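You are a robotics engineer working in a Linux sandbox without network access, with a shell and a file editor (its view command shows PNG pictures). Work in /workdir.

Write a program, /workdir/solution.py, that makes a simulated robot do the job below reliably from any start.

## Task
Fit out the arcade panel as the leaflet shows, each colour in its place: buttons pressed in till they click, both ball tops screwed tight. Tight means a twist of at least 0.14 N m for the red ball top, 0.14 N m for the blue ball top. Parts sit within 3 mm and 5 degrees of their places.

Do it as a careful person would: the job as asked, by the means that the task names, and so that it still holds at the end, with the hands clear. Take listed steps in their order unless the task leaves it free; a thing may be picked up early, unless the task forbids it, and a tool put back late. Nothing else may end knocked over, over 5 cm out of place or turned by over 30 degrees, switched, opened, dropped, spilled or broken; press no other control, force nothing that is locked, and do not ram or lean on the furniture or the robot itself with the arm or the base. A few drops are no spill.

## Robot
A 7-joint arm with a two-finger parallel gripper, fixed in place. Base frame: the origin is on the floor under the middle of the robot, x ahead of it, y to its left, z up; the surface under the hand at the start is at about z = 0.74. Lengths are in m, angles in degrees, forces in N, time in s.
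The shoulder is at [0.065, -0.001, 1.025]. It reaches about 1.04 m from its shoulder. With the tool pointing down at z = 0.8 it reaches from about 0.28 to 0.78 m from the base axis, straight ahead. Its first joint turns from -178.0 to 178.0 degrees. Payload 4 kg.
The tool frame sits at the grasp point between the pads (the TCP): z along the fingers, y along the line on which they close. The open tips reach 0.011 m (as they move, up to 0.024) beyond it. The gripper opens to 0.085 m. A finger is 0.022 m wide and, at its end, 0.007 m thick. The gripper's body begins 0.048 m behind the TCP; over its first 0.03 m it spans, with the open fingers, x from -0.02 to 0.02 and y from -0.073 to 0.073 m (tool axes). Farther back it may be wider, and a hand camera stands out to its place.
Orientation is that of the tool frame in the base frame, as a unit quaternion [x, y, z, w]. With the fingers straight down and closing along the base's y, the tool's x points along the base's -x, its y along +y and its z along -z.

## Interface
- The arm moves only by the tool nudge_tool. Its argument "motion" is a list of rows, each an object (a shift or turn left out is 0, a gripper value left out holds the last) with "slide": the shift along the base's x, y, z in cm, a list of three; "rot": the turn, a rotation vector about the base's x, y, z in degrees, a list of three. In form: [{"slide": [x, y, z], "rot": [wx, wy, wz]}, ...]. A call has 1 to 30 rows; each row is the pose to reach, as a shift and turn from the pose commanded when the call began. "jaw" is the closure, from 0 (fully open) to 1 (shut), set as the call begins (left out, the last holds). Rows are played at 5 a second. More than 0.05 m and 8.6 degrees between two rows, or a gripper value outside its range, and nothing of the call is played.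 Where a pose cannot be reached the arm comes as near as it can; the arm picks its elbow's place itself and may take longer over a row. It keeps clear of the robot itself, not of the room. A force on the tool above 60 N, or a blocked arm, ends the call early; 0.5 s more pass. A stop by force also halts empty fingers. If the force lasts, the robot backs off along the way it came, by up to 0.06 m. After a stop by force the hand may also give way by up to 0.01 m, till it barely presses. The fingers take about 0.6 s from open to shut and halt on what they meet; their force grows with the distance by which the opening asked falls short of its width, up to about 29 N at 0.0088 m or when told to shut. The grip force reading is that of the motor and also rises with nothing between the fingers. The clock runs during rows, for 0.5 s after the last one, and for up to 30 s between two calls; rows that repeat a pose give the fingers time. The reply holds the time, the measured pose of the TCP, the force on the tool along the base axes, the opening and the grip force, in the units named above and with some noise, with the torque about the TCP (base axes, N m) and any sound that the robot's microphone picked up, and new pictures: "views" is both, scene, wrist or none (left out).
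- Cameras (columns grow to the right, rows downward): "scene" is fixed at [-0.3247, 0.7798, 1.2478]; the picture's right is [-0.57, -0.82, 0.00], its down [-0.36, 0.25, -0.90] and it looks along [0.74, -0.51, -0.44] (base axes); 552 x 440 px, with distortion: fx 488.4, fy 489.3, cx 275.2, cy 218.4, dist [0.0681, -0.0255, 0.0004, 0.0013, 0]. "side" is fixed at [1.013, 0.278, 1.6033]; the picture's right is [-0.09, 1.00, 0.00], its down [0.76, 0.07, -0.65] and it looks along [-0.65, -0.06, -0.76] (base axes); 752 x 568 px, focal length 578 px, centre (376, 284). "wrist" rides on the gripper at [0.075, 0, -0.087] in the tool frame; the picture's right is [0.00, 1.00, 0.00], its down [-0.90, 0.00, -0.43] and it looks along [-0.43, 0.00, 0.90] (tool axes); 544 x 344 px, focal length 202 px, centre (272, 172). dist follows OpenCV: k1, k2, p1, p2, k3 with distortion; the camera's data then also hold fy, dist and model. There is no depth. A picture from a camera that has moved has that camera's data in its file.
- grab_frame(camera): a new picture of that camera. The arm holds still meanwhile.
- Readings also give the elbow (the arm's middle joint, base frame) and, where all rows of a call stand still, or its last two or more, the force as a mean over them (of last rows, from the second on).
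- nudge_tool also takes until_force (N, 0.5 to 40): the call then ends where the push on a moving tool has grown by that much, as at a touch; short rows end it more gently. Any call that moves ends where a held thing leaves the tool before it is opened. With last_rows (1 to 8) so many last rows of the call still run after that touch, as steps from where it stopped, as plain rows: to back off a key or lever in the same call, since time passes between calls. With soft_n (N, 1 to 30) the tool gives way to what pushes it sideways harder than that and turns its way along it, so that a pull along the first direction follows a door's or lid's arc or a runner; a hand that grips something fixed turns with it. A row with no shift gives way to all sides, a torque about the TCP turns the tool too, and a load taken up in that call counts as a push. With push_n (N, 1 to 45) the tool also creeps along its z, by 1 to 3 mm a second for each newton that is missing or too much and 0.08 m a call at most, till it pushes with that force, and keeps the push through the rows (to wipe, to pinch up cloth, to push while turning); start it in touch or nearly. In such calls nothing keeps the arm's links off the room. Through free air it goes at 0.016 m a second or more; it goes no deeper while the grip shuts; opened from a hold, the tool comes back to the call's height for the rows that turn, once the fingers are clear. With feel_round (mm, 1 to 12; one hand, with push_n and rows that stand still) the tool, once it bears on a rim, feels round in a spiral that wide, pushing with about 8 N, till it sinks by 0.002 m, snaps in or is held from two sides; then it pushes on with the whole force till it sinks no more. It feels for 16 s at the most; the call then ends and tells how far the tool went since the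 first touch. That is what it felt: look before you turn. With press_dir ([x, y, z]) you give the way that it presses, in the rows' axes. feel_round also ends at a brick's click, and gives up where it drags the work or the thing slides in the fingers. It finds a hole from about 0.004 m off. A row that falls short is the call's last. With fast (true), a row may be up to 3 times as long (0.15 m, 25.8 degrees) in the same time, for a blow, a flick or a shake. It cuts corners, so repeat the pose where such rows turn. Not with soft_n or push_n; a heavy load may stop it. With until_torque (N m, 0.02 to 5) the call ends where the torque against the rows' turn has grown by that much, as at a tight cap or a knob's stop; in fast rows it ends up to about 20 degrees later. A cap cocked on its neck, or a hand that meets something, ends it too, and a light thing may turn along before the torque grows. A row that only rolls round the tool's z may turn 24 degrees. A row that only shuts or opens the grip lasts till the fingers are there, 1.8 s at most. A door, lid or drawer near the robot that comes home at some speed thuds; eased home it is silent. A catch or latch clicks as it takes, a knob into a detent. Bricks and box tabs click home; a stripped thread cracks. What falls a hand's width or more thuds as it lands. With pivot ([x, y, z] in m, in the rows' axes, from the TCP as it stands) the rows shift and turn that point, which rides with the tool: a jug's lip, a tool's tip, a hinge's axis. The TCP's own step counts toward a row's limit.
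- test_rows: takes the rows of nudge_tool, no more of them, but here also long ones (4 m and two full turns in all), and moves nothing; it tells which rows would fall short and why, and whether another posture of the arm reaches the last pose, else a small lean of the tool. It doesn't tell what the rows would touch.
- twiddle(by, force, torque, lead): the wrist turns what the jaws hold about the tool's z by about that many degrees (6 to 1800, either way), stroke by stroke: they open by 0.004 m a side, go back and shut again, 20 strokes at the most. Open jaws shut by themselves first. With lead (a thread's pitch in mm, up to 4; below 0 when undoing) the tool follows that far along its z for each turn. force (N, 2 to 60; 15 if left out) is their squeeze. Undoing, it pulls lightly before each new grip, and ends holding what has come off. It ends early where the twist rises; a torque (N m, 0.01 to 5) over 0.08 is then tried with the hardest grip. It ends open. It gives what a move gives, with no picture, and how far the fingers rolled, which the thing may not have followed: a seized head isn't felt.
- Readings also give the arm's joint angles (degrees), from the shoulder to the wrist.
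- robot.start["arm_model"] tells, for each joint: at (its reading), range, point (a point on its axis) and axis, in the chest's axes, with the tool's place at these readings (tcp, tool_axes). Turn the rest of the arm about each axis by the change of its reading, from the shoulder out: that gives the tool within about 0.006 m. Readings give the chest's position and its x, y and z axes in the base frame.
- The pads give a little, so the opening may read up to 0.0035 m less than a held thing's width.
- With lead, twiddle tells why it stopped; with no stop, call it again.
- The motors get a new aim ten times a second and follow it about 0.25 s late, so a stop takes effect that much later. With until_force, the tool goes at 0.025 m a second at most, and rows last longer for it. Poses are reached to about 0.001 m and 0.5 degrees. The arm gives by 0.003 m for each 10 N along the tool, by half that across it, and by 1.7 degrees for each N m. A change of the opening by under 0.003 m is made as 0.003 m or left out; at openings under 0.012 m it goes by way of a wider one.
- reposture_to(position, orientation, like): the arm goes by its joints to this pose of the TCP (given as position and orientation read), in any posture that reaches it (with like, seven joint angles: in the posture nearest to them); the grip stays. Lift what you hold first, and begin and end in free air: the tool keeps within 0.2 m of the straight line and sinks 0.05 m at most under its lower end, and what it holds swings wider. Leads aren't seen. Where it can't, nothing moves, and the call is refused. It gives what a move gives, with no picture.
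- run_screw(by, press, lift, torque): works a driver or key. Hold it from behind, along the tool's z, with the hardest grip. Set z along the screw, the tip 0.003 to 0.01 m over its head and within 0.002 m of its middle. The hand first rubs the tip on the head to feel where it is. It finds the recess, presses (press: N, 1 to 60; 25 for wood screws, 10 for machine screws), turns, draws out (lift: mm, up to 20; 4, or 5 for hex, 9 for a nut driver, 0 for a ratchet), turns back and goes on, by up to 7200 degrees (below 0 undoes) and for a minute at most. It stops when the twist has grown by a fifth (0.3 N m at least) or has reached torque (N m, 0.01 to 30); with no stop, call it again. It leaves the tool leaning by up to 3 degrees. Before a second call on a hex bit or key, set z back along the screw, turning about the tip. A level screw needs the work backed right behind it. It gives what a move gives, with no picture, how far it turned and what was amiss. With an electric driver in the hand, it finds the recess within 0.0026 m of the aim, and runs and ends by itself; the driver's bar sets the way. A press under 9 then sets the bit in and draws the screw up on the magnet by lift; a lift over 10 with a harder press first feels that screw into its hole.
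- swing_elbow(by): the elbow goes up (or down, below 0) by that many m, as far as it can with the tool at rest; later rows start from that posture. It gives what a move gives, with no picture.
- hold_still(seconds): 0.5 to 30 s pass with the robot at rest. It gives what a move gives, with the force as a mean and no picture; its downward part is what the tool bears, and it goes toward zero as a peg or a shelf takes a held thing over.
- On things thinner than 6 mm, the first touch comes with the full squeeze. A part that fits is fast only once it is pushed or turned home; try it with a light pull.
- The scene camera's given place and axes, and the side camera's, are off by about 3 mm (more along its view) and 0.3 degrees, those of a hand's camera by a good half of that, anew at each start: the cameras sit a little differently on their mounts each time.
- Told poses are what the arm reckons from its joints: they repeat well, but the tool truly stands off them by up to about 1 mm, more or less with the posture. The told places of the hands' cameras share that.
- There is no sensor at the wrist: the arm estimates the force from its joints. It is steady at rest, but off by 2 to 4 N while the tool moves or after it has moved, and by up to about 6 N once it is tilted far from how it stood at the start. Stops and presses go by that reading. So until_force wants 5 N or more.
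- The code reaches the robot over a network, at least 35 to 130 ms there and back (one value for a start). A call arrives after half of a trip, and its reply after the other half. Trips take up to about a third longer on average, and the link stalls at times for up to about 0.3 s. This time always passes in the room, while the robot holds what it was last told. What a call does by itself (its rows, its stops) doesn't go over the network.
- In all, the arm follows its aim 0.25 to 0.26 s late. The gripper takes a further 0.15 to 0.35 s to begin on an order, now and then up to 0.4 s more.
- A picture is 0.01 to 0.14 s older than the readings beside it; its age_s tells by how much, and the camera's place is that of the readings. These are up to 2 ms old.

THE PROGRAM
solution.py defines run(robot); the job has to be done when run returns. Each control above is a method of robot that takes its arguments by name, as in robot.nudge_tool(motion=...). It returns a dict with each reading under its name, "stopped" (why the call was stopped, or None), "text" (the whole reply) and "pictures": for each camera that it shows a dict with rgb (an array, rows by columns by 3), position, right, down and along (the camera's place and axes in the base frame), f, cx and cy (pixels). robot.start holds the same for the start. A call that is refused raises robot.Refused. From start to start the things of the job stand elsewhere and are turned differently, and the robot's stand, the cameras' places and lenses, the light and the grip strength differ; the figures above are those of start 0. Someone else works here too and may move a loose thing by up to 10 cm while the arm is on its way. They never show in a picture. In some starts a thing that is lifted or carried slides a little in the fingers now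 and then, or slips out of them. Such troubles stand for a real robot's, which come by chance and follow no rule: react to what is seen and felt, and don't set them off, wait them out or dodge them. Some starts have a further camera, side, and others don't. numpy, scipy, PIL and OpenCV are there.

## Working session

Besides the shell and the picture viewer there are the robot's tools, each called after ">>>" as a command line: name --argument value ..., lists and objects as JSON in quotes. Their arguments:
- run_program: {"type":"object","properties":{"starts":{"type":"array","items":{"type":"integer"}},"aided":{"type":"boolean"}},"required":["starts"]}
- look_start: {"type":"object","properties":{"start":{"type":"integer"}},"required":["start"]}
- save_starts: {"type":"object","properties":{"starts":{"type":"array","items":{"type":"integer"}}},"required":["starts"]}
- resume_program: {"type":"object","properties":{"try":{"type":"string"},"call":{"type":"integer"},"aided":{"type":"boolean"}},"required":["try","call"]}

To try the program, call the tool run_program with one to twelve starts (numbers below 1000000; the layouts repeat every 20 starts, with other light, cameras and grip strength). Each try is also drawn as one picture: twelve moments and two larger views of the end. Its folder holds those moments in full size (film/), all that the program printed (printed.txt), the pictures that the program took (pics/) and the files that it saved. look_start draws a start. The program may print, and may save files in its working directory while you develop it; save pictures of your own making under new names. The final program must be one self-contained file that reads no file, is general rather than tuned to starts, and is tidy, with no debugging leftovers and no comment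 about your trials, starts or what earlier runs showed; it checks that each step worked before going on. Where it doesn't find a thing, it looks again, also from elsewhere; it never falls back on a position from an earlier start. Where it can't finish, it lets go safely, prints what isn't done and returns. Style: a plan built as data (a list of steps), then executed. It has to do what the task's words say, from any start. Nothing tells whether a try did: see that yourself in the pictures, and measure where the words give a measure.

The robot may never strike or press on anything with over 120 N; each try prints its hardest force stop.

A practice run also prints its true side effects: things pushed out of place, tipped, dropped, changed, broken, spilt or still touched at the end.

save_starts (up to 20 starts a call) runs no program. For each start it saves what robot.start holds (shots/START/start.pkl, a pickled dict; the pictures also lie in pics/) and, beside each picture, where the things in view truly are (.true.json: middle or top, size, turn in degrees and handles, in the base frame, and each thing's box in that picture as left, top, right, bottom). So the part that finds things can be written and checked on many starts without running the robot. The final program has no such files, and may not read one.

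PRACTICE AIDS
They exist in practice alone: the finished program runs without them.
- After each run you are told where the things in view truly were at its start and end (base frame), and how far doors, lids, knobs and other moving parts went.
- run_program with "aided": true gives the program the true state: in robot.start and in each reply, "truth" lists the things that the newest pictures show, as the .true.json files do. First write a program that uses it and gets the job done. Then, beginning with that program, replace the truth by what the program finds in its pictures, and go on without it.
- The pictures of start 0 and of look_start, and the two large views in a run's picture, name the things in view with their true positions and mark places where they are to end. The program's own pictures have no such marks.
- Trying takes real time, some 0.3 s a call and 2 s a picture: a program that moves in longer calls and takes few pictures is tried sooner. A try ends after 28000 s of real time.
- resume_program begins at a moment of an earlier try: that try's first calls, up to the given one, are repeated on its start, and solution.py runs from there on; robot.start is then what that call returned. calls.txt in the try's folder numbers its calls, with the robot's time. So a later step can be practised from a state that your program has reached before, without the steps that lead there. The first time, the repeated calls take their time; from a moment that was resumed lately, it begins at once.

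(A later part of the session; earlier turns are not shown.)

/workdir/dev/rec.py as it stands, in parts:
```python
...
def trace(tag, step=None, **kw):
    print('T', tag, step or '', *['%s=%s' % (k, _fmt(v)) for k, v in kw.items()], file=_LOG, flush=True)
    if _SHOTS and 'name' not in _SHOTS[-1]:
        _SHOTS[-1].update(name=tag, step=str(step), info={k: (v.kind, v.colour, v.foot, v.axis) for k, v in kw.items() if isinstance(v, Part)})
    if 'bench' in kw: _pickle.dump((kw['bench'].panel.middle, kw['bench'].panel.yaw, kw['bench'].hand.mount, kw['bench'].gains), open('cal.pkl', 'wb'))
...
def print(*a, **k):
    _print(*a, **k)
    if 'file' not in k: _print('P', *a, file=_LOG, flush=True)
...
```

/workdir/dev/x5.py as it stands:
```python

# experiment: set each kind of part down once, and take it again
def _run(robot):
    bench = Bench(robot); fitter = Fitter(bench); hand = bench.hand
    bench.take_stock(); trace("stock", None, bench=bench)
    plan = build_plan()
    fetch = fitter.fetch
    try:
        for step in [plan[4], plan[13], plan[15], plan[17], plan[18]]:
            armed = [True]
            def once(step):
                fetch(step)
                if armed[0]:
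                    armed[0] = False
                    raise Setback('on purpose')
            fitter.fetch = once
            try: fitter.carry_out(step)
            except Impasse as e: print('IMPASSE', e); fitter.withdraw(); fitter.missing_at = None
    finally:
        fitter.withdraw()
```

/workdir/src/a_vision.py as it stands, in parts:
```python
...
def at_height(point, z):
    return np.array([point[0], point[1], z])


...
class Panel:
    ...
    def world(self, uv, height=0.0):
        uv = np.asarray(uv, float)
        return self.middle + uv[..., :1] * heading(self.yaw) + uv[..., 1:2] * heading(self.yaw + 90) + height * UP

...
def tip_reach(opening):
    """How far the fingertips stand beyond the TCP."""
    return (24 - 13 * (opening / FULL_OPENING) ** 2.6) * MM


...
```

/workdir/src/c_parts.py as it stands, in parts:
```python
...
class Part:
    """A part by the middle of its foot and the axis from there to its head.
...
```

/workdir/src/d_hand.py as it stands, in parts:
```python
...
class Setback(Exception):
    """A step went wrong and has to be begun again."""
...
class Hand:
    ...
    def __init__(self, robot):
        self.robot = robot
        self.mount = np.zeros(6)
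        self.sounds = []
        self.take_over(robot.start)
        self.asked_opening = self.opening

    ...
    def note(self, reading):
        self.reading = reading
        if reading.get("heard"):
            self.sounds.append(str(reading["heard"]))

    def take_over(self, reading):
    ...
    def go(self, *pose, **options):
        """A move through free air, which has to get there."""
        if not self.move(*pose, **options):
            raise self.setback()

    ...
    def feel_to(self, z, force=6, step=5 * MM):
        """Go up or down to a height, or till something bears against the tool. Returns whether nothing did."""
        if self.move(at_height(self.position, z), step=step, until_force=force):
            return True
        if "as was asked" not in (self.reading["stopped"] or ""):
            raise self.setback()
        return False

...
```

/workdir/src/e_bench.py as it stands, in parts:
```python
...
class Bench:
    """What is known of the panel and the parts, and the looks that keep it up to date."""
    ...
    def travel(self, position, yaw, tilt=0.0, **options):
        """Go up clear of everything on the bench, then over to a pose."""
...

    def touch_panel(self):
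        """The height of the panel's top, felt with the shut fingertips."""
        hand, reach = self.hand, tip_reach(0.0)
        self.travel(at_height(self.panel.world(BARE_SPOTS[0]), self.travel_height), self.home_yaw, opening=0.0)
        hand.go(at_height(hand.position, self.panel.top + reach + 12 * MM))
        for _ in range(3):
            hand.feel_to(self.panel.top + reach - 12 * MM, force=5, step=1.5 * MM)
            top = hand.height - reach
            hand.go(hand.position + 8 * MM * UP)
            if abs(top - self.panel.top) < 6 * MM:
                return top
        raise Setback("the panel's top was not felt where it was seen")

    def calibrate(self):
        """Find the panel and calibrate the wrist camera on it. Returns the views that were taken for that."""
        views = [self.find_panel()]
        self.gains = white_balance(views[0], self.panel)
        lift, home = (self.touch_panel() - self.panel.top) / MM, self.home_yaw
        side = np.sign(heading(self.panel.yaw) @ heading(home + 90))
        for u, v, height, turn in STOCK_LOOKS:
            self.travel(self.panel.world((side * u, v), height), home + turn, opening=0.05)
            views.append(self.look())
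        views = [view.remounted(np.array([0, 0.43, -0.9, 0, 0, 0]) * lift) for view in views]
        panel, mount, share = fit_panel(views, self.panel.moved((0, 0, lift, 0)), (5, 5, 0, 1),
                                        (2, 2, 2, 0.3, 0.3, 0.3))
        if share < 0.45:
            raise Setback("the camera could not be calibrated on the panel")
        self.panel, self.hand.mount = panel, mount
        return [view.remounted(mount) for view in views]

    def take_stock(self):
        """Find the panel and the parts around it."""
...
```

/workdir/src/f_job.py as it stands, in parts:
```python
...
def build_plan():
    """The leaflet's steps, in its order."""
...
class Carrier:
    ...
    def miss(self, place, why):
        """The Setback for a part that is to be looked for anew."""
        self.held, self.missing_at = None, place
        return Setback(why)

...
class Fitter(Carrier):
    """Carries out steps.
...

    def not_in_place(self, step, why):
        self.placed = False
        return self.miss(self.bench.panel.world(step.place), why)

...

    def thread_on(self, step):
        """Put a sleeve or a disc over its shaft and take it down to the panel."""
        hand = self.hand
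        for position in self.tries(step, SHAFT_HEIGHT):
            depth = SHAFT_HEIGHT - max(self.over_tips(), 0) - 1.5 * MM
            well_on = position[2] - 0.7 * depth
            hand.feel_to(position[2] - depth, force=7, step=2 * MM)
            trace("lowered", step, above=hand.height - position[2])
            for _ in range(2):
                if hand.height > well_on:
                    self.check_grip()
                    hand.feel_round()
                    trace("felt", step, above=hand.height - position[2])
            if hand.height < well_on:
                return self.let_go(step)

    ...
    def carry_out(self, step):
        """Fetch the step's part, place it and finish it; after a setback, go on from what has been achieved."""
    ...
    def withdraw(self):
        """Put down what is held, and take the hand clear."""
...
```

```bash
cd /workdir && cat dev/rec.py && cat dev/x2.py && grep -n "trace" src/e_bench.py src/f_job.py && head -20 runs/027_start6105/calls.txt
```

```text
# ---- development only
import pickle as _pickle, time as _time
np.set_printoptions(suppress=True, precision=1, linewidth=200)
_LOG = open('log.txt', 'w'); _SHOTS = []; _STATE = {'n': 0}
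_O = np.array([0.338, 0.253, 0.757]); _M = np.array([[1, -1, 0], [1, 1, 0], [0, 0, 2 ** .5]]) / 2 ** .5
def _b(p): return _M @ (np.asarray(p) - _O) * 1000
def _fmt(x):
    if isinstance(x, Part): return '<%s %s ax%s m%.2f %s>' % (x.colour + ' ' + x.kind, _b(x.foot) if x.foot[2] > .5 else x.foot * 1000, np.round(x.axis * 100).astype(int), x.match, "sure" if x.sure else "")
    if isinstance(x, View): return '#%d' % (len(_SHOTS) - 1)
    if isinstance(x, Bench): return 'panel %s %.2f mount %s\n  ' % (_b(x.panel.middle), x.panel.yaw, np.round(x.hand.mount, 2).tolist()) + '\n  '.join(map(_fmt, x.loose))
    if isinstance(x, (list, tuple)): return '[' + ', '.join(map(_fmt, x)) + ']'
    if isinstance(x, np.ndarray): return str(x * 1000)
    if isinstance(x, float): return '%.4f' % x
    return str(x)
def trace(tag, step=None, **kw):
    print('T', tag, step or '', *['%s=%s' % (k, _fmt(v)) for k, v in kw.items()], file=_LOG, flush=True)
    if _SHOTS and 'name' not in _SHOTS[-1]:
        _SHOTS[-1].update(name=tag, step=str(step), info={k: (v.kind, v.colour, v.foot, v.axis) for k, v in kw.items() if isinstance(v, Part)})
    if 'bench' in kw: _pickle.dump((kw['bench'].panel.middle, kw['bench'].panel.yaw, kw['bench'].hand.mount, kw['bench'].gains), open('cal.pkl', 'wb'))
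_KNOWN = ['stopped', 'text', 'time', 'position', 'orientation', 'contact_force', 'wrist_torque', 'opening', 'grasp_force', 'joint angles', 'elbow', "joints allow a turn about the tool's z of", 'chest position', 'chest axes', 'truth', 'pictures', 'mean force']
class _Rec:
    def __init__(s, robot): s.r = robot; s.start = s.last = robot.start; s.Refused = robot.Refused
    def __getattr__(s, name):
        def call(**kw):
            r = getattr(s.r, name)(**kw); _STATE['n'] += 1
            if name == 'grab_frame':
                _SHOTS.append(dict(pic=r['pictures'][kw['camera']], position=s.last['position'], orientation=s.last['orientation'], opening=s.last['opening'], truth=r.get('truth'), call=_STATE['n']))
                print('c%d picture #%d' % (_STATE['n'], len(_SHOTS) - 1), file=_LOG)
            elif 'position' in r:
                s.last = r
                print('c%d' % _STATE['n'], name[:5], 't%.1f' % r['time'], _b(r['position']), 'y%.0f' % (bearing(Rotation.from_quat(r['orientation']).apply([0, 1, 0])) - 90), 'o%.1f' % (r['opening'] * 1000), 'F', r['contact_force'], 'Tz', r['wrist_torque'][2], 'j3 %.0f' % r['joint angles'][2], {k: v for k, v in kw.items() if k not in ('motion', 'position', 'orientation', 'like')} or '', (r['stopped'] or '')[:110], {k: v for k, v in r.items() if k not in _KNOWN} or '', file=_LOG, flush=True)
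            return r
        return call
_print = print
def print(*a, **k):
    _print(*a, **k)
    if 'file' not in k: _print('P', *a, file=_LOG, flush=True)
_run = run
def run(robot):
    t = _time.time()
    try: _run(_Rec(robot))
    finally:
        for s in _SHOTS: s.setdefault('name', '')
        _pickle.dump(_SHOTS, open('shots.pkl', 'wb')); _print('wall %.0f cpu %.0f' % (_time.time() - t, _time.process_time()))

# experiment: drop parts on purpose, to practise the recovery
def _truth(bench, word):
    r = bench.robot.grab_frame(camera="scene")
    out = [(t['name'], np.round(_b(t.get('middle', t.get('top'))), 0).tolist(), t.get('size'), t.get('turn')) for t in (r.get('truth') or []) if word in t['name']]
    return out
def _run(robot):
    import os
    rng = np.random.default_rng(int.from_bytes(os.urandom(4), 'little'))
    bench = Bench(robot); fitter = Fitter(bench); hand = bench.hand
    bench.take_stock(); trace("stock", None, bench=bench)
    plan = build_plan()
    steps = [plan[i] for i in sorted(rng.choice(13, 2, replace=False))] + plan[13:17]
    fetch = fitter.fetch
    try:
        for step in steps:
            armed = [True]
            def dropping(step):
                fetch(step)
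                if armed[0]:
                    armed[0] = False
                    share = rng.choice([0, rng.uniform(0, 1), rng.uniform(0, 1)])
                    start = hand.position
                    hand.go(at_height(start, bench.travel_height if share else rng.uniform(start[2], bench.travel_height)))
                    goal = at_height(bench.panel.world(step.place), hand.position[2])
                    hand.go(hand.position + share * 0.9 * (goal - hand.position), tilt=rng.uniform(-8, 15))
                    hand.move(hand.position + share * 0.1 * (goal - hand.position), opening=0.05, step=0.012, rest=2)
                    hand.move(opening=0.0, tilt=0.0, rest=3)
                    print('DROP', step, 'at', _b(hand.position), hand.sounds[-1:])
            fitter.fetch = dropping
            try: fitter.carry_out(step)
            except Impasse as e: print('IMPASSE', e); fitter.withdraw(); fitter.missing_at = None
    finally:
        fitter.withdraw()
src/e_bench.py:145:        trace("follow", None, shift=self.panel.local(panel.middle), share=share)
src/e_bench.py:214:        trace("study", None, rough=rough, part=part, seen=len(spots) - 1)
src/e_bench.py:224:        trace("A", None, part=part, moved=foot - part.foot, share=shares[0], colours=colours)
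src/f_job.py:152:        trace("B", None, part=replace(part, foot=foot, match=shares[1]), rivals=rivals)
src/f_job.py:165:        trace("grasp", step, grasp=grasp)
src/f_job.py:196:        trace("C", None, view=view, held=self.held, fit=fit)
src/f_job.py:220:        trace("set down", None, held=held, tilt=tilt, yaw=yaw, merit=_)
src/f_job.py:299:            trace("lowered", step, above=hand.height - position[2])
src/f_job.py:315:                trace("pressed", step, above=hand.height - home, sounds=hand.sounds)
src/f_job.py:326:            trace("lowered", step, above=hand.height - position[2])
src/f_job.py:331:                    trace("felt", step, above=hand.height - position[2])
src/f_job.py:346:            trace("D", step, view=view, off=foot - part.foot, down=fits[0][2][0], up=fits[1][2][0])
src/f_job.py:365:            trace("lowered", step, above=touch - position[2])
src/f_job.py:435:                trace("setback", step, view=self.hand.view())
src/f_job.py:457:        trace("stock", None, bench=bench)
1 0.1 s grab_frame
2 13.4 s reposture_to
3 14.4 s nudge_tool
4 14.5 s grab_frame
5 21.4 s nudge_tool
6 22.4 s nudge_tool
7 24.6 s nudge_tool
8 25.4 s nudge_tool
9 26.4 s nudge_tool
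10 29.6 s nudge_tool
11 29.7 s grab_frame
12 32.1 s nudge_tool
13 32.2 s grab_frame
14 34.0 s nudge_tool
15 34.1 s grab_frame
16 36.3 s nudge_tool
17 36.4 s grab_frame
18 38.5 s nudge_tool
19 38.6 s grab_frame
20 40.6 s nudge_tool
```

>>> resume_program --try "027_start6105" --call 7

```text
start 6105: the program ran to its end; ended at 25 s after 0 calls; force stops 0; side effects: none; picture: runs/031_start6105/film.png
truly, at the start (base frame, m): shaft sleeve middle [0.275, 0.316, 0.778], turned 45.0 degrees; dust disc middle [0.228, 0.362, 0.774], turned 45.0 degrees; shaft sleeve middle [0.401, 0.19, 0.778], turned 45.0 degrees; dust disc middle [0.447, 0.143, 0.774], turned 45.0 degrees; red arcade button middle [0.65, 0.141, 0.771], turned 45.0 degrees; yellow arcade button middle [0.551, 0.042, 0.771], turned 45.0 degrees; green arcade button middle [0.601, -0.008, 0.771], turned 45.0 degrees; blue arcade button middle [0.338, 0.253, 0.771], turned 45.0 degrees; white arcade button middle [0.65, 0.042, 0.771], turned 45.0 degrees; purple arcade button middle [0.078, 0.516, 0.771], turned 45.0 degrees; green arcade button middle [0.177, 0.615, 0.771], turned 45.0 degrees; white arcade button middle [0.177, 0.516, 0.771], turned 45.0 degrees; red arcade button middle [0.127, 0.565, 0.771], turned 45.0 degrees; yellow arcade button middle [0.127, 0.466, 0.771], turned 45.0 degrees; purple arcade button middle [0.7, 0.091, 0.771], turned 45.0 degrees; blue arcade button middle [0.601, 0.091, 0.771], turned 45.0 degrees
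truly, at the end (base frame, m): shaft sleeve middle [0.275, 0.316, 0.778], turned 45.0 degrees; dust disc middle [0.228, 0.362, 0.774], turned 45.0 degrees; shaft sleeve middle [0.401, 0.19, 0.778], turned 45.0 degrees; dust disc middle [0.447, 0.143, 0.774], turned 45.0 degrees; red arcade button middle [0.65, 0.141, 0.771], turned 45.0 degrees; yellow arcade button middle [0.551, 0.042, 0.771], turned 45.0 degrees; green arcade button middle [0.601, -0.008, 0.771], turned 45.0 degrees; blue arcade button middle [0.338, 0.253, 0.771], turned 45.0 degrees; white arcade button middle [0.65, 0.042, 0.771], turned 45.0 degrees; purple arcade button middle [0.078, 0.516, 0.771], turned 45.0 degrees; green arcade button middle [0.177, 0.615, 0.771], turned 45.0 degrees; white arcade button middle [0.177, 0.516, 0.771], turned 45.0 degrees; red arcade button middle [0.127, 0.565, 0.771], turned 45.0 degrees; yellow arcade button middle [0.127, 0.466, 0.771], turned 45.0 degrees; purple arcade button middle [0.7, 0.091, 0.771], turned 45.0 degrees; blue arcade button middle [0.601, 0.091, 0.771], turned 45.0 degrees
{'stopped': "stopped in row 8: the force on the tool changed by as much as was asked; the commanded pose now lies on the row's line, as far along as the tool got", 'text': "time: 24.6\nposition: [0.4201, 0.3296, 0.8562]\norientation: [0.925, 0.381, -0.003, 0.0]\ncontact_force: [1.9, 1.6, 1.2]\nwrist_torque: [-0.27, 0.26, 0.03]\nopening: 0.0\ngrasp_force: 20.2\njoint angles: [42.9, 35.9, 1.0, 93.5, -0.9, 50.9, 3.3]\nelbow: [0.245, 0.1639, 1.365]\njoints allow a turn about the tool's z of: [230.0, -220.0]\nchest position: [-0.0, 0.0001, 1.0248]\nchest axes: [[1.0, 0.0, 0.0], [0.0, 1.0, 0.0], [0.0, 0.0, 1.0]]\nstopped in row 8: the force on the tool changed by as much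 as was asked; the commanded pose now lies on the row's line, as far along as the tool got", 'time': 24.6, 'position': [0.4201, 0.3296, 0.8562], 'orientation': [0.925, 0.381, -0.003, 0.0], 'contact_force': [1.9, 1.6, 1.2], 'wrist_torque': [-0.27, 0.26, 0.03], 'opening': 0.0, 'grasp_force': 20.2, 'joint angles': [42.9, 35.9, 1.0, 93.5, -0.9, 50.9, 3.3], 'elbow': [0.245, 0.1639, 1.365], "joints allow a turn about the tool's z of": [230.0, -220.0], 'chest position': [-0.0, 0.0001, 1.0248], 'chest axes': [[1.0, 0.0, 0.0], [0.0, 1.0, 0.0], [0.0, 0.0, 1.0]], 'stopped in row 8': "the force on the tool changed by as much as was asked; the commanded pose now lies on the row's line, as far along as the tool got"}
```

```bash
cd /workdir && for d in runs/019_* runs/025_*; do grep -m1 "until_force': 5" $d/log.txt | cut -c1-170; grep -m1 -o "panel \[[^]]*\]" $d/log.txt; done; python3 dev/stats.py 019 | grep -E "pressed|lowered"
```

```text
c7 nudge t22.0 [ -0.1 110.   93.9] y-135 o0.0 F [-2.2, -0.5, 1.5] Tz 0.19 j3 -0 {'until_force': 5} stopped in row 11: the force on the tool changed by as much as was aske
panel [ -0.2 155.1  69.9]
c7 nudge t20.1 [  1.8 111.9  94. ] y-135 o0.0 F [1.2, 0.1, 2.0] Tz -0.02 j3 -0 {'until_force': 5} stopped in row 10: the force on the tool changed by as much as was asked
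panel [  0.1 156.6  70. ]
c7 nudge t19.9 [ -1. 113.  94.] y-135 o0.0 F [0.2, -0.5, 1.0] Tz 0.04 j3 0 {'until_force': 5} stopped in row 13: the force on the tool changed by as much as was asked; th
panel [ -1.9 155.5  70. ]
c7 nudge t19.3 [ -2.1 113.3  94.3] y-135 o0.0 F [1.0, -1.5, 1.2] Tz -0.04 j3 -1 {'until_force': 5} stopped in row 14: the force on the tool changed by as much as was aske
panel [ -1.  156.6  70.3]
c7 nudge t23.8 [  0.6 113.1  93.8] y-135 o0.0 F [-0.7, 0.2, 1.1] Tz 0.12 j3 0 {'until_force': 5} stopped in row 15: the force on the tool changed by as much as was asked;
panel [ -0.5 155.7  69.8]
c7 nudge t23.9 [ -1.1 109.   93.6] y-135 o0.0 F [-0.3, 0.1, 2.5] Tz 0.13 j3 -1 {'until_force': 5} stopped in row 13: the force on the tool changed by as much as was asked
panel [ -0.  154.9  69.6]
c7 nudge t21.5 [  1.  111.7  93.3] y-135 o0.0 F [-0.2, -0.2, 2.0] Tz 0.08 j3 -0 {'until_force': 5} stopped in row 14: the force on the tool changed by as much as was aske
panel [ -0.9 155.4  69.3]
c7 nudge t23.1 [  2.2 109.7  94.5] y-135 o0.0 F [0.8, -1.7, 1.2] Tz 0.14 j3 0 {'until_force': 5} stopped in row 14: the force on the tool changed by as much as was asked;
panel [  1.3 156.3  70.5]
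c7 nudge t23.1 [ -0.8 113.8  94.2] y-135 o0.0 F [0.6, -0.1, 0.4] Tz 0.02 j3 -1 {'until_force': 5} stopped in row 12: the force on the tool changed by as much as was asked
panel [  0.3 156.9  70.2]
c7 nudge t22.7 [  3.6 109.8  93.5] y-135 o0.0 F [-1.1, -1.3, 2.3] Tz -0.11 j3 -1 {'until_force': 5} stopped in row 10: the force on the tool changed by as much as was ask
panel [  1.  155.4  69.5]
c7 nudge t22.3 [ -1.2 107.6  94.1] y-135 o0.0 F [-0.7, 0.1, -0.2] Tz 0.14 j3 -1 {'until_force': 5} stopped in row 12: the force on the tool changed by as much as was aske
panel [ -0.6 155.1  70.1]
c7 nudge t21.2 [  2.1 109.9  93.7] y-135 o0.0 F [0.3, 1.8, 0.9] Tz 0.1 j3 -1 {'until_force': 5} stopped in row 10: the force on the tool changed by as much as was asked; 
panel [  0.1 155.5  69.7]
c7 nudge t21.3 [ -2.2 113.2  93.8] y-135 o0.0 F [1.9, 0.1, 2.9] Tz 0.0 j3 -1 {'until_force': 5} stopped in row 12: the force on the tool changed by as much as was asked; 
panel [ -0.  155.8  69.8]
c7 nudge t21.7 [  1.7 111.   94.1] y-135 o0.0 F [-0.9, 1.3, 0.3] Tz 0.17 j3 0 {'until_force': 5} stopped in row 13: the force on the tool changed by as much as was asked;
panel [  0.4 155.6  70.1]
c7 nudge t24.1 [ -0.6 111.3  94.2] y-135 o0.0 F [-0.6, -0.5, 0.6] Tz 0.06 j3 -1 {'until_force': 5} stopped in row 14: the force on the tool changed by as much as was aske
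panel [ -0.1 156.   70.2]
c7 nudge t20.9 [ -2.3 111.5  93.8] y-135 o0.0 F [-0.4, -0.6, 0.9] Tz 0.04 j3 0 {'until_force': 5} stopped in row 13: the force on the tool changed by as much as was asked
panel [ -1.3 155.7  69.8]
c7 nudge t21.6 [ -2.7 109.2  93.9] y-135 o0.0 F [-0.9, -0.4, 0.9] Tz -0.01 j3 -0 {'until_force': 5} stopped in row 11: the force on the tool changed by as much as was ask
panel [ -0.8 156.2  69.9]
c7 nudge t21.1 [ -3.7 109.2  93.6] y-135 o0.0 F [0.5, 1.0, 1.6] Tz 0.0 j3 -2 {'until_force': 5} stopped in row 12: the force on the tool changed by as much as was asked; 
panel [ -1.  155.4  69.6]
lowered ball 24 min -0.60(2404) -0.27 | 0.35 | 0.80 max 1.90(2000)
lowered button 175 min -9.60(2303) -8.20 | -7.20 | -3.20 max -1.70(2303)
lowered disc 24 min -28.70(2404) -28.05 | -26.85 | -12.56 max -6.90(2000)
lowered sleeve 24 min -35.60(2707) -34.97 | -8.10 | -7.20 max -6.10(2808)
pressed button 156 min -0.30(2101) -0.20 | 0.00 | 0.20 max 0.30(2909)
```

```bash
cd /workdir && cat runs/*/log.txt | grep -o "'heard': '[^']*'" | sort | uniq -c; cat runs/*/log.txt | grep -oE "until_force': [0-9]+\}( stopped)?" | sort | uniq -c; for r in 015 016 017 018 019 020 022 023 024 025; do python3 dev/stats.py $r 2>/dev/null | grep -E "lowered ball" ; done; grep -h "the fingers met" runs/0{19,21,27}_*/printed.txt | wc -l
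```

```text
    492 'heard': 'snap'
     62 'heard': 'thud'
    336 until_force': 10}
    413 until_force': 12}
     30 until_force': 12} stopped
     37 until_force': 22}
    455 until_force': 22} stopped
    180 until_force': 5} stopped
   1277 until_force': 6}
    212 until_force': 6} stopped
     70 until_force': 7}
     91 until_force': 7} stopped
lowered ball 24 min -0.60(2404) -0.27 | 0.35 | 0.80 max 1.90(2000)
lowered ball 4 min 0.10(52) 0.22 | 0.55 | 0.95 max 1.10(53)
10
```

```bash
cd /workdir && python3 - <<'EOF'
import glob,re,collections
# stops with until_force 6/5/7 : list the heights (board frame, mm) by preceding grasp kind
D=collections.defaultdict(list)
for f in sorted(glob.glob('runs/*/log.txt')):
    kind=None
    for l in open(f):
        m=re.match(r'T grasp (\w+) (\w+)',l)
        if m: kind=m[2]
        m=re.match(r"c(\d+) nudge t\S+ \[(.*?)\] y\S+ o(\S+) F \[(.*?)\].*until_force': (\d+)\}( stopped)?",l)
        if m and int(m[5])<=7 and f.split('/')[1][:3] in ('015','016','017','018','019'):
            D[kind,int(m[5]),bool(m[6])].append((float(m[2].split()[2]),f.split('/')[1],m[1]))
for k in sorted(D,key=str):
    v=sorted(D[k]); print(k,len(v),[round(x[0]) for x in v[:3]],'...',[(round(x[0]),x[1],x[2]) for x in v[-3:]])
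EOF
```

```text
('ball', 5, True) 24 [135, 135, 136] ... [(137, '019_start2404', '446'), (137, '019_start2909', '419'), (137, '019_start2101', '388')]
('ball', 6, False) 24 [35, 35, 36] ... [(37, '019_start2303', '380'), (37, '019_start2909', '411'), (37, '019_start2101', '380')]
('ball', 7, True) 24 [134, 135, 135] ... [(136, '019_start2606', '375'), (137, '019_start2101', '391'), (137, '019_start2909', '422')]
('button', 6, False) 211 [31, 31, 31] ... [(107, '018_start49', '204'), (107, '018_start47', '99'), (108, '018_start47', '162')]
('button', 6, True) 29 [20, 21, 23] ... [(101, '017_start45', '70'), (104, '018_start47', '74'), (106, '018_start47', '172')]
('disc', 6, False) 48 [11, 15, 17] ... [(32, '018_start50', '547'), (33, '016_start37', '28'), (33, '015_start37', '28')]
('disc', 6, True) 27 [5, 5, 5] ... [(91, '017_start45', '611'), (91, '018_start48', '693'), (91, '018_start50', '491')]
('disc', 7, False) 30 [93, 93, 93] ... [(94, '019_start2303', '352'), (95, '018_start50', '501'), (96, '018_start49', '604')]
('disc', 7, True) 5 [112, 113, 114] ... [(114, '019_start2606', '353'), (114, '018_start49', '548'), (120, '018_start47', '1392')]
('sleeve', 6, False) 61 [25, 25, 25] ... [(106, '018_start47', '684'), (106, '018_start48', '580'), (107, '017_start46', '328')]
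('sleeve', 6, True) 10 [25, 29, 89] ... [(96, '018_start47', '864'), (98, '018_start50', '276'), (99, '017_start45', '388')]
('sleeve', 7, False) 21 [105, 106, 106] ... [(108, '019_start2808', '339'), (108, '018_start47', '692'), (109, '017_start43', '479')]
('sleeve', 7, True) 16 [121, 133, 133] ... [(135, '017_start46', '336'), (135, '019_start2707', '347'), (136, '019_start2909', '345')]
(None, 5, True) 22 [93, 94, 94] ... [(94, '019_start2808', '7'), (94, '019_start2303', '7'), (94, '019_start2707', '7')]
```

```bash
cd /workdir && python3 - <<'EOF'
import re
p='src/e_bench.py'; s=open(p).read()
old=s[s.index('    def touch_panel(self):'):s.index('    def calibrate(self):')]
new='''    def touch_panel(self):
        """The height of the panel's top, felt with the shut fingertips till two touches agree."""
        hand, reach, tops = self.hand, tip_reach(0.0), []
        self.travel(at_height(self.panel.world(BARE_SPOTS[0]), self.travel_height), self.home_yaw, opening=0.0)
        hand.go(at_height(hand.position, self.panel.top + reach + 12 * MM))
        for _ in range(5):
            hand.feel_to(self.panel.top + reach - 12 * MM, force=7, step=1.5 * MM)
            top = hand.height - reach
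            hand.go(hand.position + 4 * MM * UP, rest=1)
            if abs(top - self.panel.top) < 8 * MM and any(abs(top - other) < 0.7 * MM for other in tops):
                return top
            tops.append(top)
        raise Setback("the panel's top was not felt where it was seen")

'''
s=s.replace(old,new); open(p,'w').write(s)

p='src/d_hand.py'; s=open(p).read()
s=s.replace('''        self.sounds = []
''','''        self.clicked = False
''')
s=s.replace('''        if reading.get("heard"):
            self.sounds.append(str(reading["heard"]))
''','''        self.clicked |= any(sound in str(reading.get("heard")) for sound in ("snap", "click"))
''')
open(p,'w').write(s)

p='src/f_job.py'; s=open(p).read()
print(s[s.index('    def not_in_place'):s.index('    def thread_on')])
EOF
grep -n "sounds" src/*.py dev/x*.py | cut -c1-140
```

```text
    def not_in_place(self, step, why):
        self.placed = False
        return self.miss(self.bench.panel.world(step.place), why)

    def insert_button(self, step):
        hand = self.hand
        for position in self.tries(step, 0.0):
            hand.feel_to(position[2] - np.clip(-self.over_tips() - 5 * MM, 5 * MM, 12 * MM), force=12, step=3 * MM)
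            self.check_grip()
            trace("lowered", step, above=hand.height - position[2])
            if hand.height < position[2] - 3.5 * MM:
                return self.let_go(step)

    def press_button(self, step):
        """Press on the button with the shut fingertips till it clicks."""
        hand, button = self.hand, self.bench.seated(step)
        home = button.highest() + tip_reach(0.0)
        hand.go(at_height(hand.position, home + 26 * MM))
        hand.go(at_height(button.foot, home + 24 * MM), tilt=0.0, opening=0.0, rest=3)
        hand.sounds.clear()
        if not hand.feel_to(home + 6 * MM, force=10) and not hand.sounds:
            raise self.not_in_place(step, "the button has not sunk into its hole")
        for force in (22, 32, 40):
            if not hand.sounds and hand.height > home - 4 * MM:
                hand.feel_to(home - 14 * MM, force=force, step=3 * MM)
                trace("pressed", step, above=hand.height - home, sounds=hand.sounds)
        if hand.height < home - 4 * MM or not (hand.sounds or hand.height < home + 1 * MM):
            raise self.not_in_place(step, "the button did not click")


src/f_job.py:309:        hand.sounds.clear()
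src/f_job.py:310:        if not hand.feel_to(home + 6 * MM, force=10) and not hand.sounds:
src/f_job.py:313:            if not hand.sounds and hand.height > home - 4 * MM:
src/f_job.py:315:                trace("pressed", step, above=hand.height - home, sounds=hand.sounds)
src/f_job.py:316:        if hand.height < home - 4 * MM or not (hand.sounds or hand.height < home + 1 * MM):
dev/x1.py:20:            print(step.colour,'off',off,'z %.1f'%(z/MM),'rolled',r,'caught',caught,'up %.1f'%((hand.measured[0][2]-aim[2])/MM),
dev/x1.py:36:        print('T',T,hand.sounds,'grip',hand.reading['grasp_force'])
dev/x2.py:29:                    print('DROP', step, 'at', _b(hand.position), hand.sounds[-1:])
```

```bash
cd /workdir && grep -n "DROP orange" runs/026_start63/log.txt runs/026_start64/log.txt; awk '/DROP orange/{f=1} f' runs/026_start63/log.txt | grep -E "^(T (study|grasp)|P )|until_force" | cut -c1-230 | head -24; echo; awk '/DROP orange/{f=1} f' runs/026_start64/log.txt | grep -E "^(T (study|grasp)|P )|reach|until_force" | cut -c1-330 | head -12
```

```text
runs/026_start63/log.txt:278:P DROP orange button at start at [-30.8 290.7 160.7]
runs/026_start64/log.txt:288:P DROP orange button at start at [ -5.5 284.7 160.7]
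P DROP orange button at start at [-30.8 290.7 160.7]
P orange button at start: the part has slipped
P orange button at start: the part has dropped
T study  rough=<orange button [ 87.6 297.2  -2.8] ax[  0   0 100] m0.26 > part=<orange button [ 97.5 286.9  -1.5] ax[49 86 12] m0.69 > seen=3
T grasp orange button at start grasp=Grasp(yaw=-119.50622102367277, tilt=0, shift=0.005, width=0.034, wide=0.05, drawback=0.0022500000000000003)
c225 nudge t414.3 [ 94.  302.4  31.9] y-120 o49.6 F [-1.3, -0.5, 1.3] Tz -0.13 j3 -6 {'until_force': 6} stopped in row 29: the force on the tool changed by as much as was asked; the commanded pose now lies on the r {'stopped in ro
P orange button at start: the fingers met something on the way down
T study  rough=<orange button [ 92.7 300.5  -2.8] ax[  0   0 100] m0.38 > part=<orange button [ 97.6 287.1  -1.9] ax[48 87 12] m0.67 > seen=3
T grasp orange button at start grasp=Grasp(yaw=-119.13393708494328, tilt=0, shift=0.005, width=0.034, wide=0.05, drawback=0.0022500000000000003)
c242 nudge t447.5 [ 93.6 302.2  31.7] y-119 o49.9 F [-0.4, -0.9, 0.7] Tz 0.04 j3 -11 {'until_force': 6} stopped in row 28: the force on the tool changed by as much as was asked; the commanded pose now lies on the r {'stopped in ro
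P orange button at start: the fingers met something on the way down
T study  rough=<orange button [ 93.2 300.7  -2.8] ax[  0   0 100] m0.41 > part=<orange button [ 97.4 287.   -2.3] ax[49 86 12] m0.73 > seen=3
T grasp orange button at start grasp=Grasp(yaw=-119.64987482738212, tilt=0, shift=0.005, width=0.034, wide=0.05, drawback=0.0022500000000000003)
c263 nudge t489.6 [ 93.9 303.2  32.1] y-120 o49.9 F [0.2, 0.1, 2.3] Tz 0.17 j3 -2 {'until_force': 6} stopped in row 29: the force on the tool changed by as much as was asked; the commanded pose now lies on the r {'stopped in row 2
P orange button at start: the fingers met something on the way down
T study  rough=<orange button [ 92.4 300.8  -2.8] ax[  0   0 100] m0.42 > part=<orange button [ 97.4 287.   -1.9] ax[49 86 12] m0.72 > seen=3
T grasp orange button at start grasp=Grasp(yaw=-119.78945693665969, tilt=0, shift=0.005, width=0.034, wide=0.05, drawback=0.0022500000000000003)
c280 nudge t522.5 [ 93.6 302.1  31.7] y-120 o49.9 F [-2.3, -0.5, 0.1] Tz -0.01 j3 -9 {'until_force': 6} stopped in row 28: the force on the tool changed by as much as was asked; the commanded pose now lies on the r {'stopped in ro
P orange button at start: the fingers met something on the way down
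T study  rough=<orange button [ 93.4 300.5  -2.8] ax[  0   0 100] m0.31 > part=<orange button [ 97.6 286.8  -1.6] ax[49 86 12] m0.71 > seen=3
T grasp orange button at start grasp=Grasp(yaw=-119.57885347495599, tilt=0, shift=0.005, width=0.034, wide=0.05, drawback=0.0022500000000000003)
c301 nudge t563.3 [ 93.4 301.9  31.7] y-119 o49.6 F [-1.1, -0.4, 0.7] Tz 0.17 j3 -1 {'until_force': 6} stopped in row 29: the force on the tool changed by as much as was asked; the commanded pose now lies on the r {'stopped in row
P orange button at start: the fingers met something on the way down
T study  rough=<orange button [ 93.3 300.2  -2.8] ax[  0   0 100] m0.38 > part=<orange button [ 97.3 286.8  -1.7] ax[50 86 12] m0.71 > seen=3

P DROP orange button at start at [ -5.5 284.7 160.7]
P orange button at start: the part has slipped
P orange button at start: the part has dropped
T study  rough=<orange button [202.  386.2  -2.8] ax[  0   0 100] m0.33 > part=<orange button [199.4 385.1  -2. ] ax[ 86 -49  12] m0.77 > seen=3
c233 nudge t380.0 [146.2 292.3 160.6] y21 o50.3 F [0.3, -0.3, -0.1] Tz -0.03 j3 80 {'jaw': 0.4117647058823529}  {'out of reach, approached as far as the arm can': 'row 20 (row 20: joint 7 at its end (1 is at the shoulder); short by 0.001 m and 7.0 degrees)'}
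P orange button at start: a move ended early (out of reach)
c239 nudge t399.4 [ 71.8 168.6 309. ] y3 o50.3 F [0.5, 0.6, 0.7] Tz -0.02 j3 105   {'out of reach, approached as far as the arm can': 'row 8 (row 8: joint 6, 7 at its end (1 is at the shoulder); short by 0.003 m and 7.0 degrees)'}
P orange button at start: a move ended early (out of reach)
c245 nudge t418.6 [ 72.1 168.9 309. ] y3 o50.3 F [0.6, 0.5, 0.7] Tz 0.06 j3 105   {'out of reach, approached as far as the arm can': 'row 8 (row 8: joint 6, 7 at its end (1 is at the shoulder); short by 0.003 m and 8.0 degrees)'}
P orange button at start: a move ended early (out of reach)
c251 nudge t437.9 [ 72.5 168.1 308.2] y3 o50.3 F [1.1, -0.2, 0.5] Tz 0.0 j3 105   {'out of reach, approached as far as the arm can': 'row 8 (row 8: joint 6, 7 at its end (1 is at the shoulder); short by 0.004 m and 8.0 degrees)'}
P orange button at start: a move ended early (out of reach)
```

```bash
cd /workdir && python3 - <<'EOF'
p='src/f_job.py'; s=open(p).read()
s=s.replace('''    def not_in_place(self, step, why):
        self.placed = False
        return self.miss(self.bench.panel.world(step.place), why)
''','''    def not_in_place(self, step, why):
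        """The Setback for a part that was let go at its place, where it is to be looked for first."""
        place = self.bench.panel.world(step.place)
        self.placed = False
        self.bench.loose.append(Part(step.kind, step.colour, place, UP))
        return self.miss(place, why)
''')
old=s[s.index('        hand.sounds.clear()'):s.index('    def thread_on')]
new='''        hand.clicked = False
        if not hand.feel_to(home + 6 * MM, force=10) and not hand.clicked:
            raise self.not_in_place(step, "the button has not sunk into its hole")
        for force in (22, 32, 40):
            if not hand.clicked and hand.height > home - 4 * MM:
                hand.feel_to(home - 14 * MM, force=force, step=3 * MM)
                trace("pressed", step, above=hand.height - home, clicked=hand.clicked)
        if not hand.clicked and not home - 4 * MM < hand.height < home + 1 * MM:
            raise self.not_in_place(step, "the button did not click")

'''
s=s.replace(old,new); open(p,'w').write(s)
EOF
sed -i 's/, hand.sounds\[-1:\])/)/' dev/x2.py; grep -n "sounds" dev/x5.py dev/x7.py dev/x8.py
cat > dev/x9.py <<'EOF'

# experiment: a button is called not in place though it stands in its hole; a sleeve likewise
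def _run(robot):
    bench = Bench(robot); fitter = Fitter(bench); hand = bench.hand
    bench.take_stock(); trace("stock", None, bench=bench)
    plan = build_plan()
    press, check = fitter.press_button, fitter.check_threaded
    try:
        for step in (plan[0], plan[4], plan[12], plan[13], plan[15]):
            armed = [True]
            def failing(finish):
                def call(step):
                    if armed[0]:
                        armed[0] = False
                        hand.go(hand.position + 25 * MM * UP)
                        raise fitter.not_in_place(step, 'PRETEND')
                    finish(step)
                return call
            fitter.press_button, fitter.check_threaded = failing(press), failing(check)
            try: fitter.carry_out(step)
            except Impasse as e: print('IMPASSE', e); fitter.withdraw(); fitter.missing_at = None
    finally:
        fitter.withdraw()
EOF
dev/build.sh dev/x9.py
```

```text
1645 solution.py
```

>>> run_program --starts '[6105,66]' --aided true

```text
start 6105: the program ran to its end; ended at 4101 s after 1660 calls; force stops 0; side effects: none; picture: runs/032_start6105/film.png
truly, at the start (base frame, m): shaft sleeve middle [0.275, 0.316, 0.778], turned 45.0 degrees; dust disc middle [0.228, 0.362, 0.774], turned 45.0 degrees; shaft sleeve middle [0.401, 0.19, 0.778], turned 45.0 degrees; dust disc middle [0.447, 0.143, 0.774], turned 45.0 degrees; red arcade button middle [0.65, 0.141, 0.771], turned 45.0 degrees; yellow arcade button middle [0.551, 0.042, 0.771], turned 45.0 degrees; green arcade button middle [0.601, -0.008, 0.771], turned 45.0 degrees; blue arcade button middle [0.338, 0.253, 0.771], turned 45.0 degrees; white arcade button middle [0.65, 0.042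, 0.771], turned 45.0 degrees; purple arcade button middle [0.078, 0.516, 0.771], turned 45.0 degrees; green arcade button middle [0.177, 0.615, 0.771], turned 45.0 degrees; white arcade button middle [0.177, 0.516, 0.771], turned 45.0 degrees; red arcade button middle [0.127, 0.565, 0.771], turned 45.0 degrees; yellow arcade button middle [0.127, 0.466, 0.771], turned 45.0 degrees; purple arcade button middle [0.7, 0.091, 0.771], turned 45.0 degrees; blue arcade button middle [0.601, 0.091, 0.771], turned 45.0 degrees
truly, at the end (base frame, m): shaft sleeve middle [0.287, 0.477, 0.843], turned -16.0 degrees; dust disc middle [0.286, 0.472, 0.828], turned 81.0 degrees; shaft sleeve middle [0.316, 0.507, 0.842], turned 31.0 degrees; dust disc middle [0.287, 0.478, 0.842], turned 65.0 degrees; red arcade button middle [0.65, 0.141, 0.771], turned 45.0 degrees; yellow arcade button middle [0.551, 0.042, 0.771], turned 45.0 degrees; green arcade button middle [0.601, -0.007, 0.771], turned 45.0 degrees; blue arcade button middle [0.338, 0.253, 0.771], turned 45.0 degrees; white arcade button middle [0.65, 0.042, 0.771], turned 45.0 degrees; purple arcade button middle [0.078, 0.516, 0.771], turned 45.0 degrees; green arcade button middle [0.177, 0.615, 0.771], turned 45.0 degrees; white arcade button middle [0.371, 0.404, 0.823], turned 39.0 degrees; red arcade button middle [0.362, 0.455, 0.823], turned 28.0 degrees; yellow arcade button middle [0.127, 0.467, 0.771], turned 45.0 degrees; purple arcade button middle [0.7, 0.092, 0.771], turned 45.0 degrees; blue arcade button middle [0.601, 0.092, 0.771], turned 45.0 degrees
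red button at player 1 back 1: PRETEND
white button at player 1 front 2: the part is no longer where it was
white button at player 1 front 2: PRETEND
orange button at start: PRETEND
black sleeve at player 1 stick: PRETEND
black sleeve at player 1 stick: the part does not go on
black sleeve at player 1 stick: the part does not go on
black sleeve at player 1 stick: the part does not go on
black sleeve at player 1 stick: the part does not go on
black sleeve at player 1 stick: the part does not go on
black sleeve at player 1 stick: the part does not go on
black sleeve at player 1 stick: the part does not go on
black sleeve at player 1 stick: the part does not go on
black sleeve at player 1 stick: the part does not go on
black sleeve at player 1 stick: the part does not go on
black disc at player 1 stick: PRETEND
black disc at player 1 stick: the part is no longer where it was
wall 8329 cpu 195

start 66: the program ran to its end; ended at 3357 s after 1370 calls; force stops 0; side effects: none; picture: runs/032_start66/film.png
truly, at the start (base frame, m): shaft sleeve middle [0.275, 0.316, 0.778], turned 45.0 degrees; dust disc middle [0.228, 0.362, 0.774], turned 45.0 degrees; shaft sleeve middle [0.401, 0.19, 0.778], turned 45.0 degrees; dust disc middle [0.447, 0.143, 0.774], turned 45.0 degrees; red arcade button middle [0.65, 0.141, 0.771], turned 45.0 degrees; yellow arcade button middle [0.551, 0.042, 0.771], turned 45.0 degrees; green arcade button middle [0.601, -0.008, 0.771], turned 45.0 degrees; blue arcade button middle [0.338, 0.253, 0.771], turned 45.0 degrees; white arcade button middle [0.65, 0.042, 0.771], turned 45.0 degrees; purple arcade button middle [0.078, 0.516, 0.771], turned 45.0 degrees; green arcade button middle [0.177, 0.615, 0.771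], turned 45.0 degrees; white arcade button middle [0.177, 0.516, 0.771], turned 45.0 degrees; red arcade button middle [0.127, 0.565, 0.771], turned 45.0 degrees; yellow arcade button middle [0.127, 0.466, 0.771], turned 45.0 degrees; purple arcade button middle [0.7, 0.091, 0.771], turned 45.0 degrees; blue arcade button middle [0.601, 0.091, 0.771], turned 45.0 degrees
truly, at the end (base frame, m): shaft sleeve middle [0.303, 0.494, 0.842], turned 15.0 degrees; dust disc middle [0.303, 0.494, 0.828], turned 15.0 degrees; shaft sleeve middle [0.416, 0.331, 0.842], turned -41.0 degrees; dust disc middle [0.447, 0.143, 0.774], turned 45.0 degrees; red arcade button middle [0.65, 0.141, 0.771], turned 45.0 degrees; yellow arcade button middle [0.551, 0.042, 0.771], turned 45.0 degrees; green arcade button middle [0.601, -0.007, 0.771], turned 45.0 degrees; blue arcade button middle [0.338, 0.253, 0.771], turned 45.0 degrees; white arcade button middle [0.65, 0.042, 0.771], turned 45.0 degrees; purple arcade button middle [0.078, 0.516, 0.771], turned 45.0 degrees; green arcade button middle [0.177, 0.615, 0.771], turned 45.0 degrees; white arcade button middle [0.37, 0.404, 0.823], turned 105.0 degrees; red arcade button middle [0.362, 0.455, 0.823], turned 13.0 degrees; yellow arcade button middle [0.127, 0.467, 0.771], turned 45.0 degrees; purple arcade button middle [0.7, 0.092, 0.771], turned 45.0 degrees; blue arcade button middle [0.601, 0.092, 0.771], turned 45.0 degrees
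red button at player 1 back 1: PRETEND
white button at player 1 front 2: PRETEND
orange button at start: PRETEND
black sleeve at player 1 stick: PRETEND
black sleeve at player 1 stick: the part does not go on
black sleeve at player 1 stick: the part does not go on
black sleeve at player 1 stick: the part does not go on
black sleeve at player 1 stick: the part does not go on
black sleeve at player 1 stick: the part does not go on
black sleeve at player 1 stick: the part does not go on
black sleeve at player 1 stick: the part does not go on
black sleeve at player 1 stick: the part does not go on
black sleeve at player 1 stick: the part does not go on
black sleeve at player 1 stick: the part does not go on
black sleeve at player 1 stick: the part does not go on
IMPASSE the black sleeve at player 1 stick could not be fitted
black disc at player 1 stick: PRETEND
wall 6968 cpu 155
```

```bash
cd /workdir; awk '/T grasp black sleeve/{f=1} f' runs/032_start6105/log.txt | grep -E "^(T (study|grasp|lowered|felt|D|set)|P )" | cut -c1-200 | awk '!/lowered|felt/ || ++n<12' | head -50; awk '/T grasp black sleeve/{f=1} f' runs/032_start6105/log.txt | grep -E "^(T (lowered|felt|D)|P )" | tail -22 | cut -c1-170
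```

```text
T grasp black sleeve at player 1 stick grasp=Grasp(yaw=np.float64(-135.01136491865608), tilt=0, shift=0.0, width=0.0144, wide=0.0344, drawback=np.float64(0.0))
T lowered black sleeve at player 1 stick above=-0.0074
T felt black sleeve at player 1 stick above=-0.0351
P black sleeve at player 1 stick: PRETEND
T setback black sleeve at player 1 stick view=#56
T study  rough=<black sleeve [-194.5  145.1   69.8] ax[  0   0 100] m0.00 > part=<black sleeve [-194.1  144.8   62.4] ax[  0   0 100] m0.56 > seen=0
T study  rough=<black sleeve [-31.3 -56.4   3.3] ax[  0   0 100] m0.40 > part=<black sleeve [-16.7 -53.8  16.7] ax[-71  70  -2] m0.23 > seen=0
T study  rough=<black sleeve [109.6 344.9   3.3] ax[  0   0 100] m0.23 > part=<black sleeve [123.7 345.9  23.1] ax[-63  76  13] m0.33 > seen=0
T study  rough=<black sleeve [359.1  62.2   3.3] ax[  0   0 100] m0.49 > part=<black sleeve [378.4  53.7   6.6] ax[ -1  99 -13] m0.30 > seen=0
T study  rough=<black sleeve [247.6 171.5   3.3] ax[  0   0 100] m0.40 > part=<black sleeve [247.6 153.4   4.2] ax[72 69 12] m0.34 > seen=0
T study  rough=<black sleeve [247.9 199.8   3.3] ax[  0   0 100] m0.39 > part=<black sleeve [248.4 184.9   8.4] ax[70 71 -3] m0.37 > seen=0
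T study  rough=<black sleeve [248.5  81.7   3.3] ax[  0   0 100] m0.31 > part=<black sleeve [247.2  64.4   3.1] ax[72 69  4] m0.35 > seen=0
T study  rough=<black sleeve [422.  196.3   3.3] ax[  0   0 100] m0.37 > part=<black sleeve [417.1 189.9   1.1] ax[71 70  0] m0.37 > seen=0
T study  rough=<black disc [-154.2    0.    16.1] ax[  0   0 100] m0.80 sure> part=<black disc [-154.2    0.1   16.1] ax[  0   0 100] m0.63 > seen=2
T study  rough=<black disc [155.6  -0.1  15.5] ax[  0   0 100] m0.70 sure> part=<black disc [155.5   0.   15.7] ax[  0   0 100] m0.60 > seen=2
T grasp black sleeve at player 1 stick grasp=Grasp(yaw=np.float64(-105.01136491865608), tilt=0, shift=0.0, width=0.0144, wide=0.0344, drawback=np.float64(0.0))
T lowered black sleeve at player 1 stick above=-0.0081
T felt black sleeve at player 1 stick above=-0.0081
T felt black sleeve at player 1 stick above=-0.0088
T lowered black sleeve at player 1 stick above=-0.0068
T felt black sleeve at player 1 stick above=-0.0068
T felt black sleeve at player 1 stick above=-0.0072
T lowered black sleeve at player 1 stick above=-0.0062
T felt black sleeve at player 1 stick above=-0.0080
T felt black sleeve at player 1 stick above=-0.0077
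P black sleeve at player 1 stick: the part does not go on
T setback black sleeve at player 1 stick view=#110
T set down  held=<black sleeve [-1.7  0.7 33.4] ax[   6    0 -100] m0.82 sure> tilt=-3.3837 yaw=-141.5351 merit=0.0079
T study  rough=<black sleeve [ -0.1 111.1  69.9] ax[  0   0 100] m0.82 > part=<black sleeve [ -0.1 111.7  70.1] ax[  0   0 100] m0.75 > seen=3
T grasp black sleeve at player 1 stick grasp=Grasp(yaw=np.float64(-135.01136491865608), tilt=0, shift=0.0, width=0.0144, wide=0.0344, drawback=np.float64(0.0))
P black sleeve at player 1 stick: the part does not go on
T setback black sleeve at player 1 stick view=#121
T set down  held=<black sleeve [-1.9  1.1 35.3] ax[ 10   0 -99] m0.75 sure> tilt=-5.7724 yaw=-141.5351 merit=0.0079
T study  rough=<black sleeve [  0.8 111.3  69.3] ax[  0   0 100] m0.75 > part=<black sleeve [  0.2 110.9  70.3] ax[  0   0 100] m0.76 > seen=3
T grasp black sleeve at player 1 stick grasp=Grasp(yaw=np.float64(-135.01136491865608), tilt=0, shift=0.0, width=0.0144, wide=0.0344, drawback=np.float64(0.0))
P black sleeve at player 1 stick: the part does not go on
T setback black sleeve at player 1 stick view=#132
T set down  held=<black sleeve [-3.4  0.4 32.5] ax[ 27   0 -96] m0.76 sure> tilt=-15.8531 yaw=-141.5351 merit=0.0079
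T study  rough=<black sleeve [  0.5 111.7  71. ] ax[  0   0 100] m0.76 > part=<black sleeve [  0.6 110.3  69.8] ax[  0   0 100] m0.75 > seen=3
T grasp black sleeve at player 1 stick grasp=Grasp(yaw=np.float64(-135.01136491865608), tilt=0, shift=0.0, width=0.0144, wide=0.0344, drawback=np.float64(0.0))
P black sleeve at player 1 stick: the part does not go on
T setback black sleeve at player 1 stick view=#143
T set down  held=<black sleeve [ 0.4  0.7 32.7] ax[  -6    0 -100] m0.75 sure> tilt=3.4764 yaw=-141.5351 merit=0.0079
T study  rough=<black sleeve [  0.8 110.7  70.1] ax[  0   0 100] m0.75 > part=<black sleeve [  0.5 111.7  70.1] ax[  0   0 100] m0.79 > seen=3
T grasp black sleeve at player 1 stick grasp=Grasp(yaw=np.float64(-135.01136491865608), tilt=0, shift=0.0, width=0.0144, wide=0.0344, drawback=np.float64(0.0))
P black sleeve at player 1 stick: the part does not go on
T setback black sleeve at player 1 stick view=#154
T set down  held=<black sleeve [-1.4  0.8 33.9] ax[ 13   0 -99] m0.79 sure> tilt=-7.4580 yaw=-141.5351 merit=0.0079
T study  rough=<black sleeve [  0.2 111.4  69.4] ax[  1   1 100] m0.79 > part=<black sleeve [ -0.3 109.2  70.1] ax[  0   0 100] m0.74 > seen=3
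T grasp black sleeve at player 1 stick grasp=Grasp(yaw=np.float64(-135.01136491865608), tilt=0, shift=0.0, width=0.0144, wide=0.0344, drawback=np.float64(0.0))
T lowered black disc at player 1 stick above=-0.0058
T felt black disc at player 1 stick above=-0.0095
T felt black disc at player 1 stick above=-0.0095
T lowered black disc at player 1 stick above=-0.0001
T felt black disc at player 1 stick above=-0.0006
T felt black disc at player 1 stick above=-0.0021
T lowered black disc at player 1 stick above=0.0030
T felt black disc at player 1 stick above=-0.0139
P black disc at player 1 stick: PRETEND
P black disc at player 1 stick: the part is no longer where it was
T lowered black disc at player 1 stick above=-0.0062
T felt black disc at player 1 stick above=-0.0112
T felt black disc at player 1 stick above=-0.0113
T lowered black disc at player 1 stick above=0.0021
T felt black disc at player 1 stick above=-0.0082
T felt black disc at player 1 stick above=-0.0096
T lowered black disc at player 1 stick above=-0.0037
T felt black disc at player 1 stick above=-0.0096
T felt black disc at player 1 stick above=-0.0233
T D black disc at player 1 stick view=#293 off=[ 0.   0.  30.3] down=0.0392 up=0.0491
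T D black disc at player 1 stick view=#294 off=[ 0.   0.  -1.1] down=0.0922 up=0.0675
T D black disc at player 1 stick view=#295 off=[0.  0.  0.1] down=0.1236 up=0.0631
```

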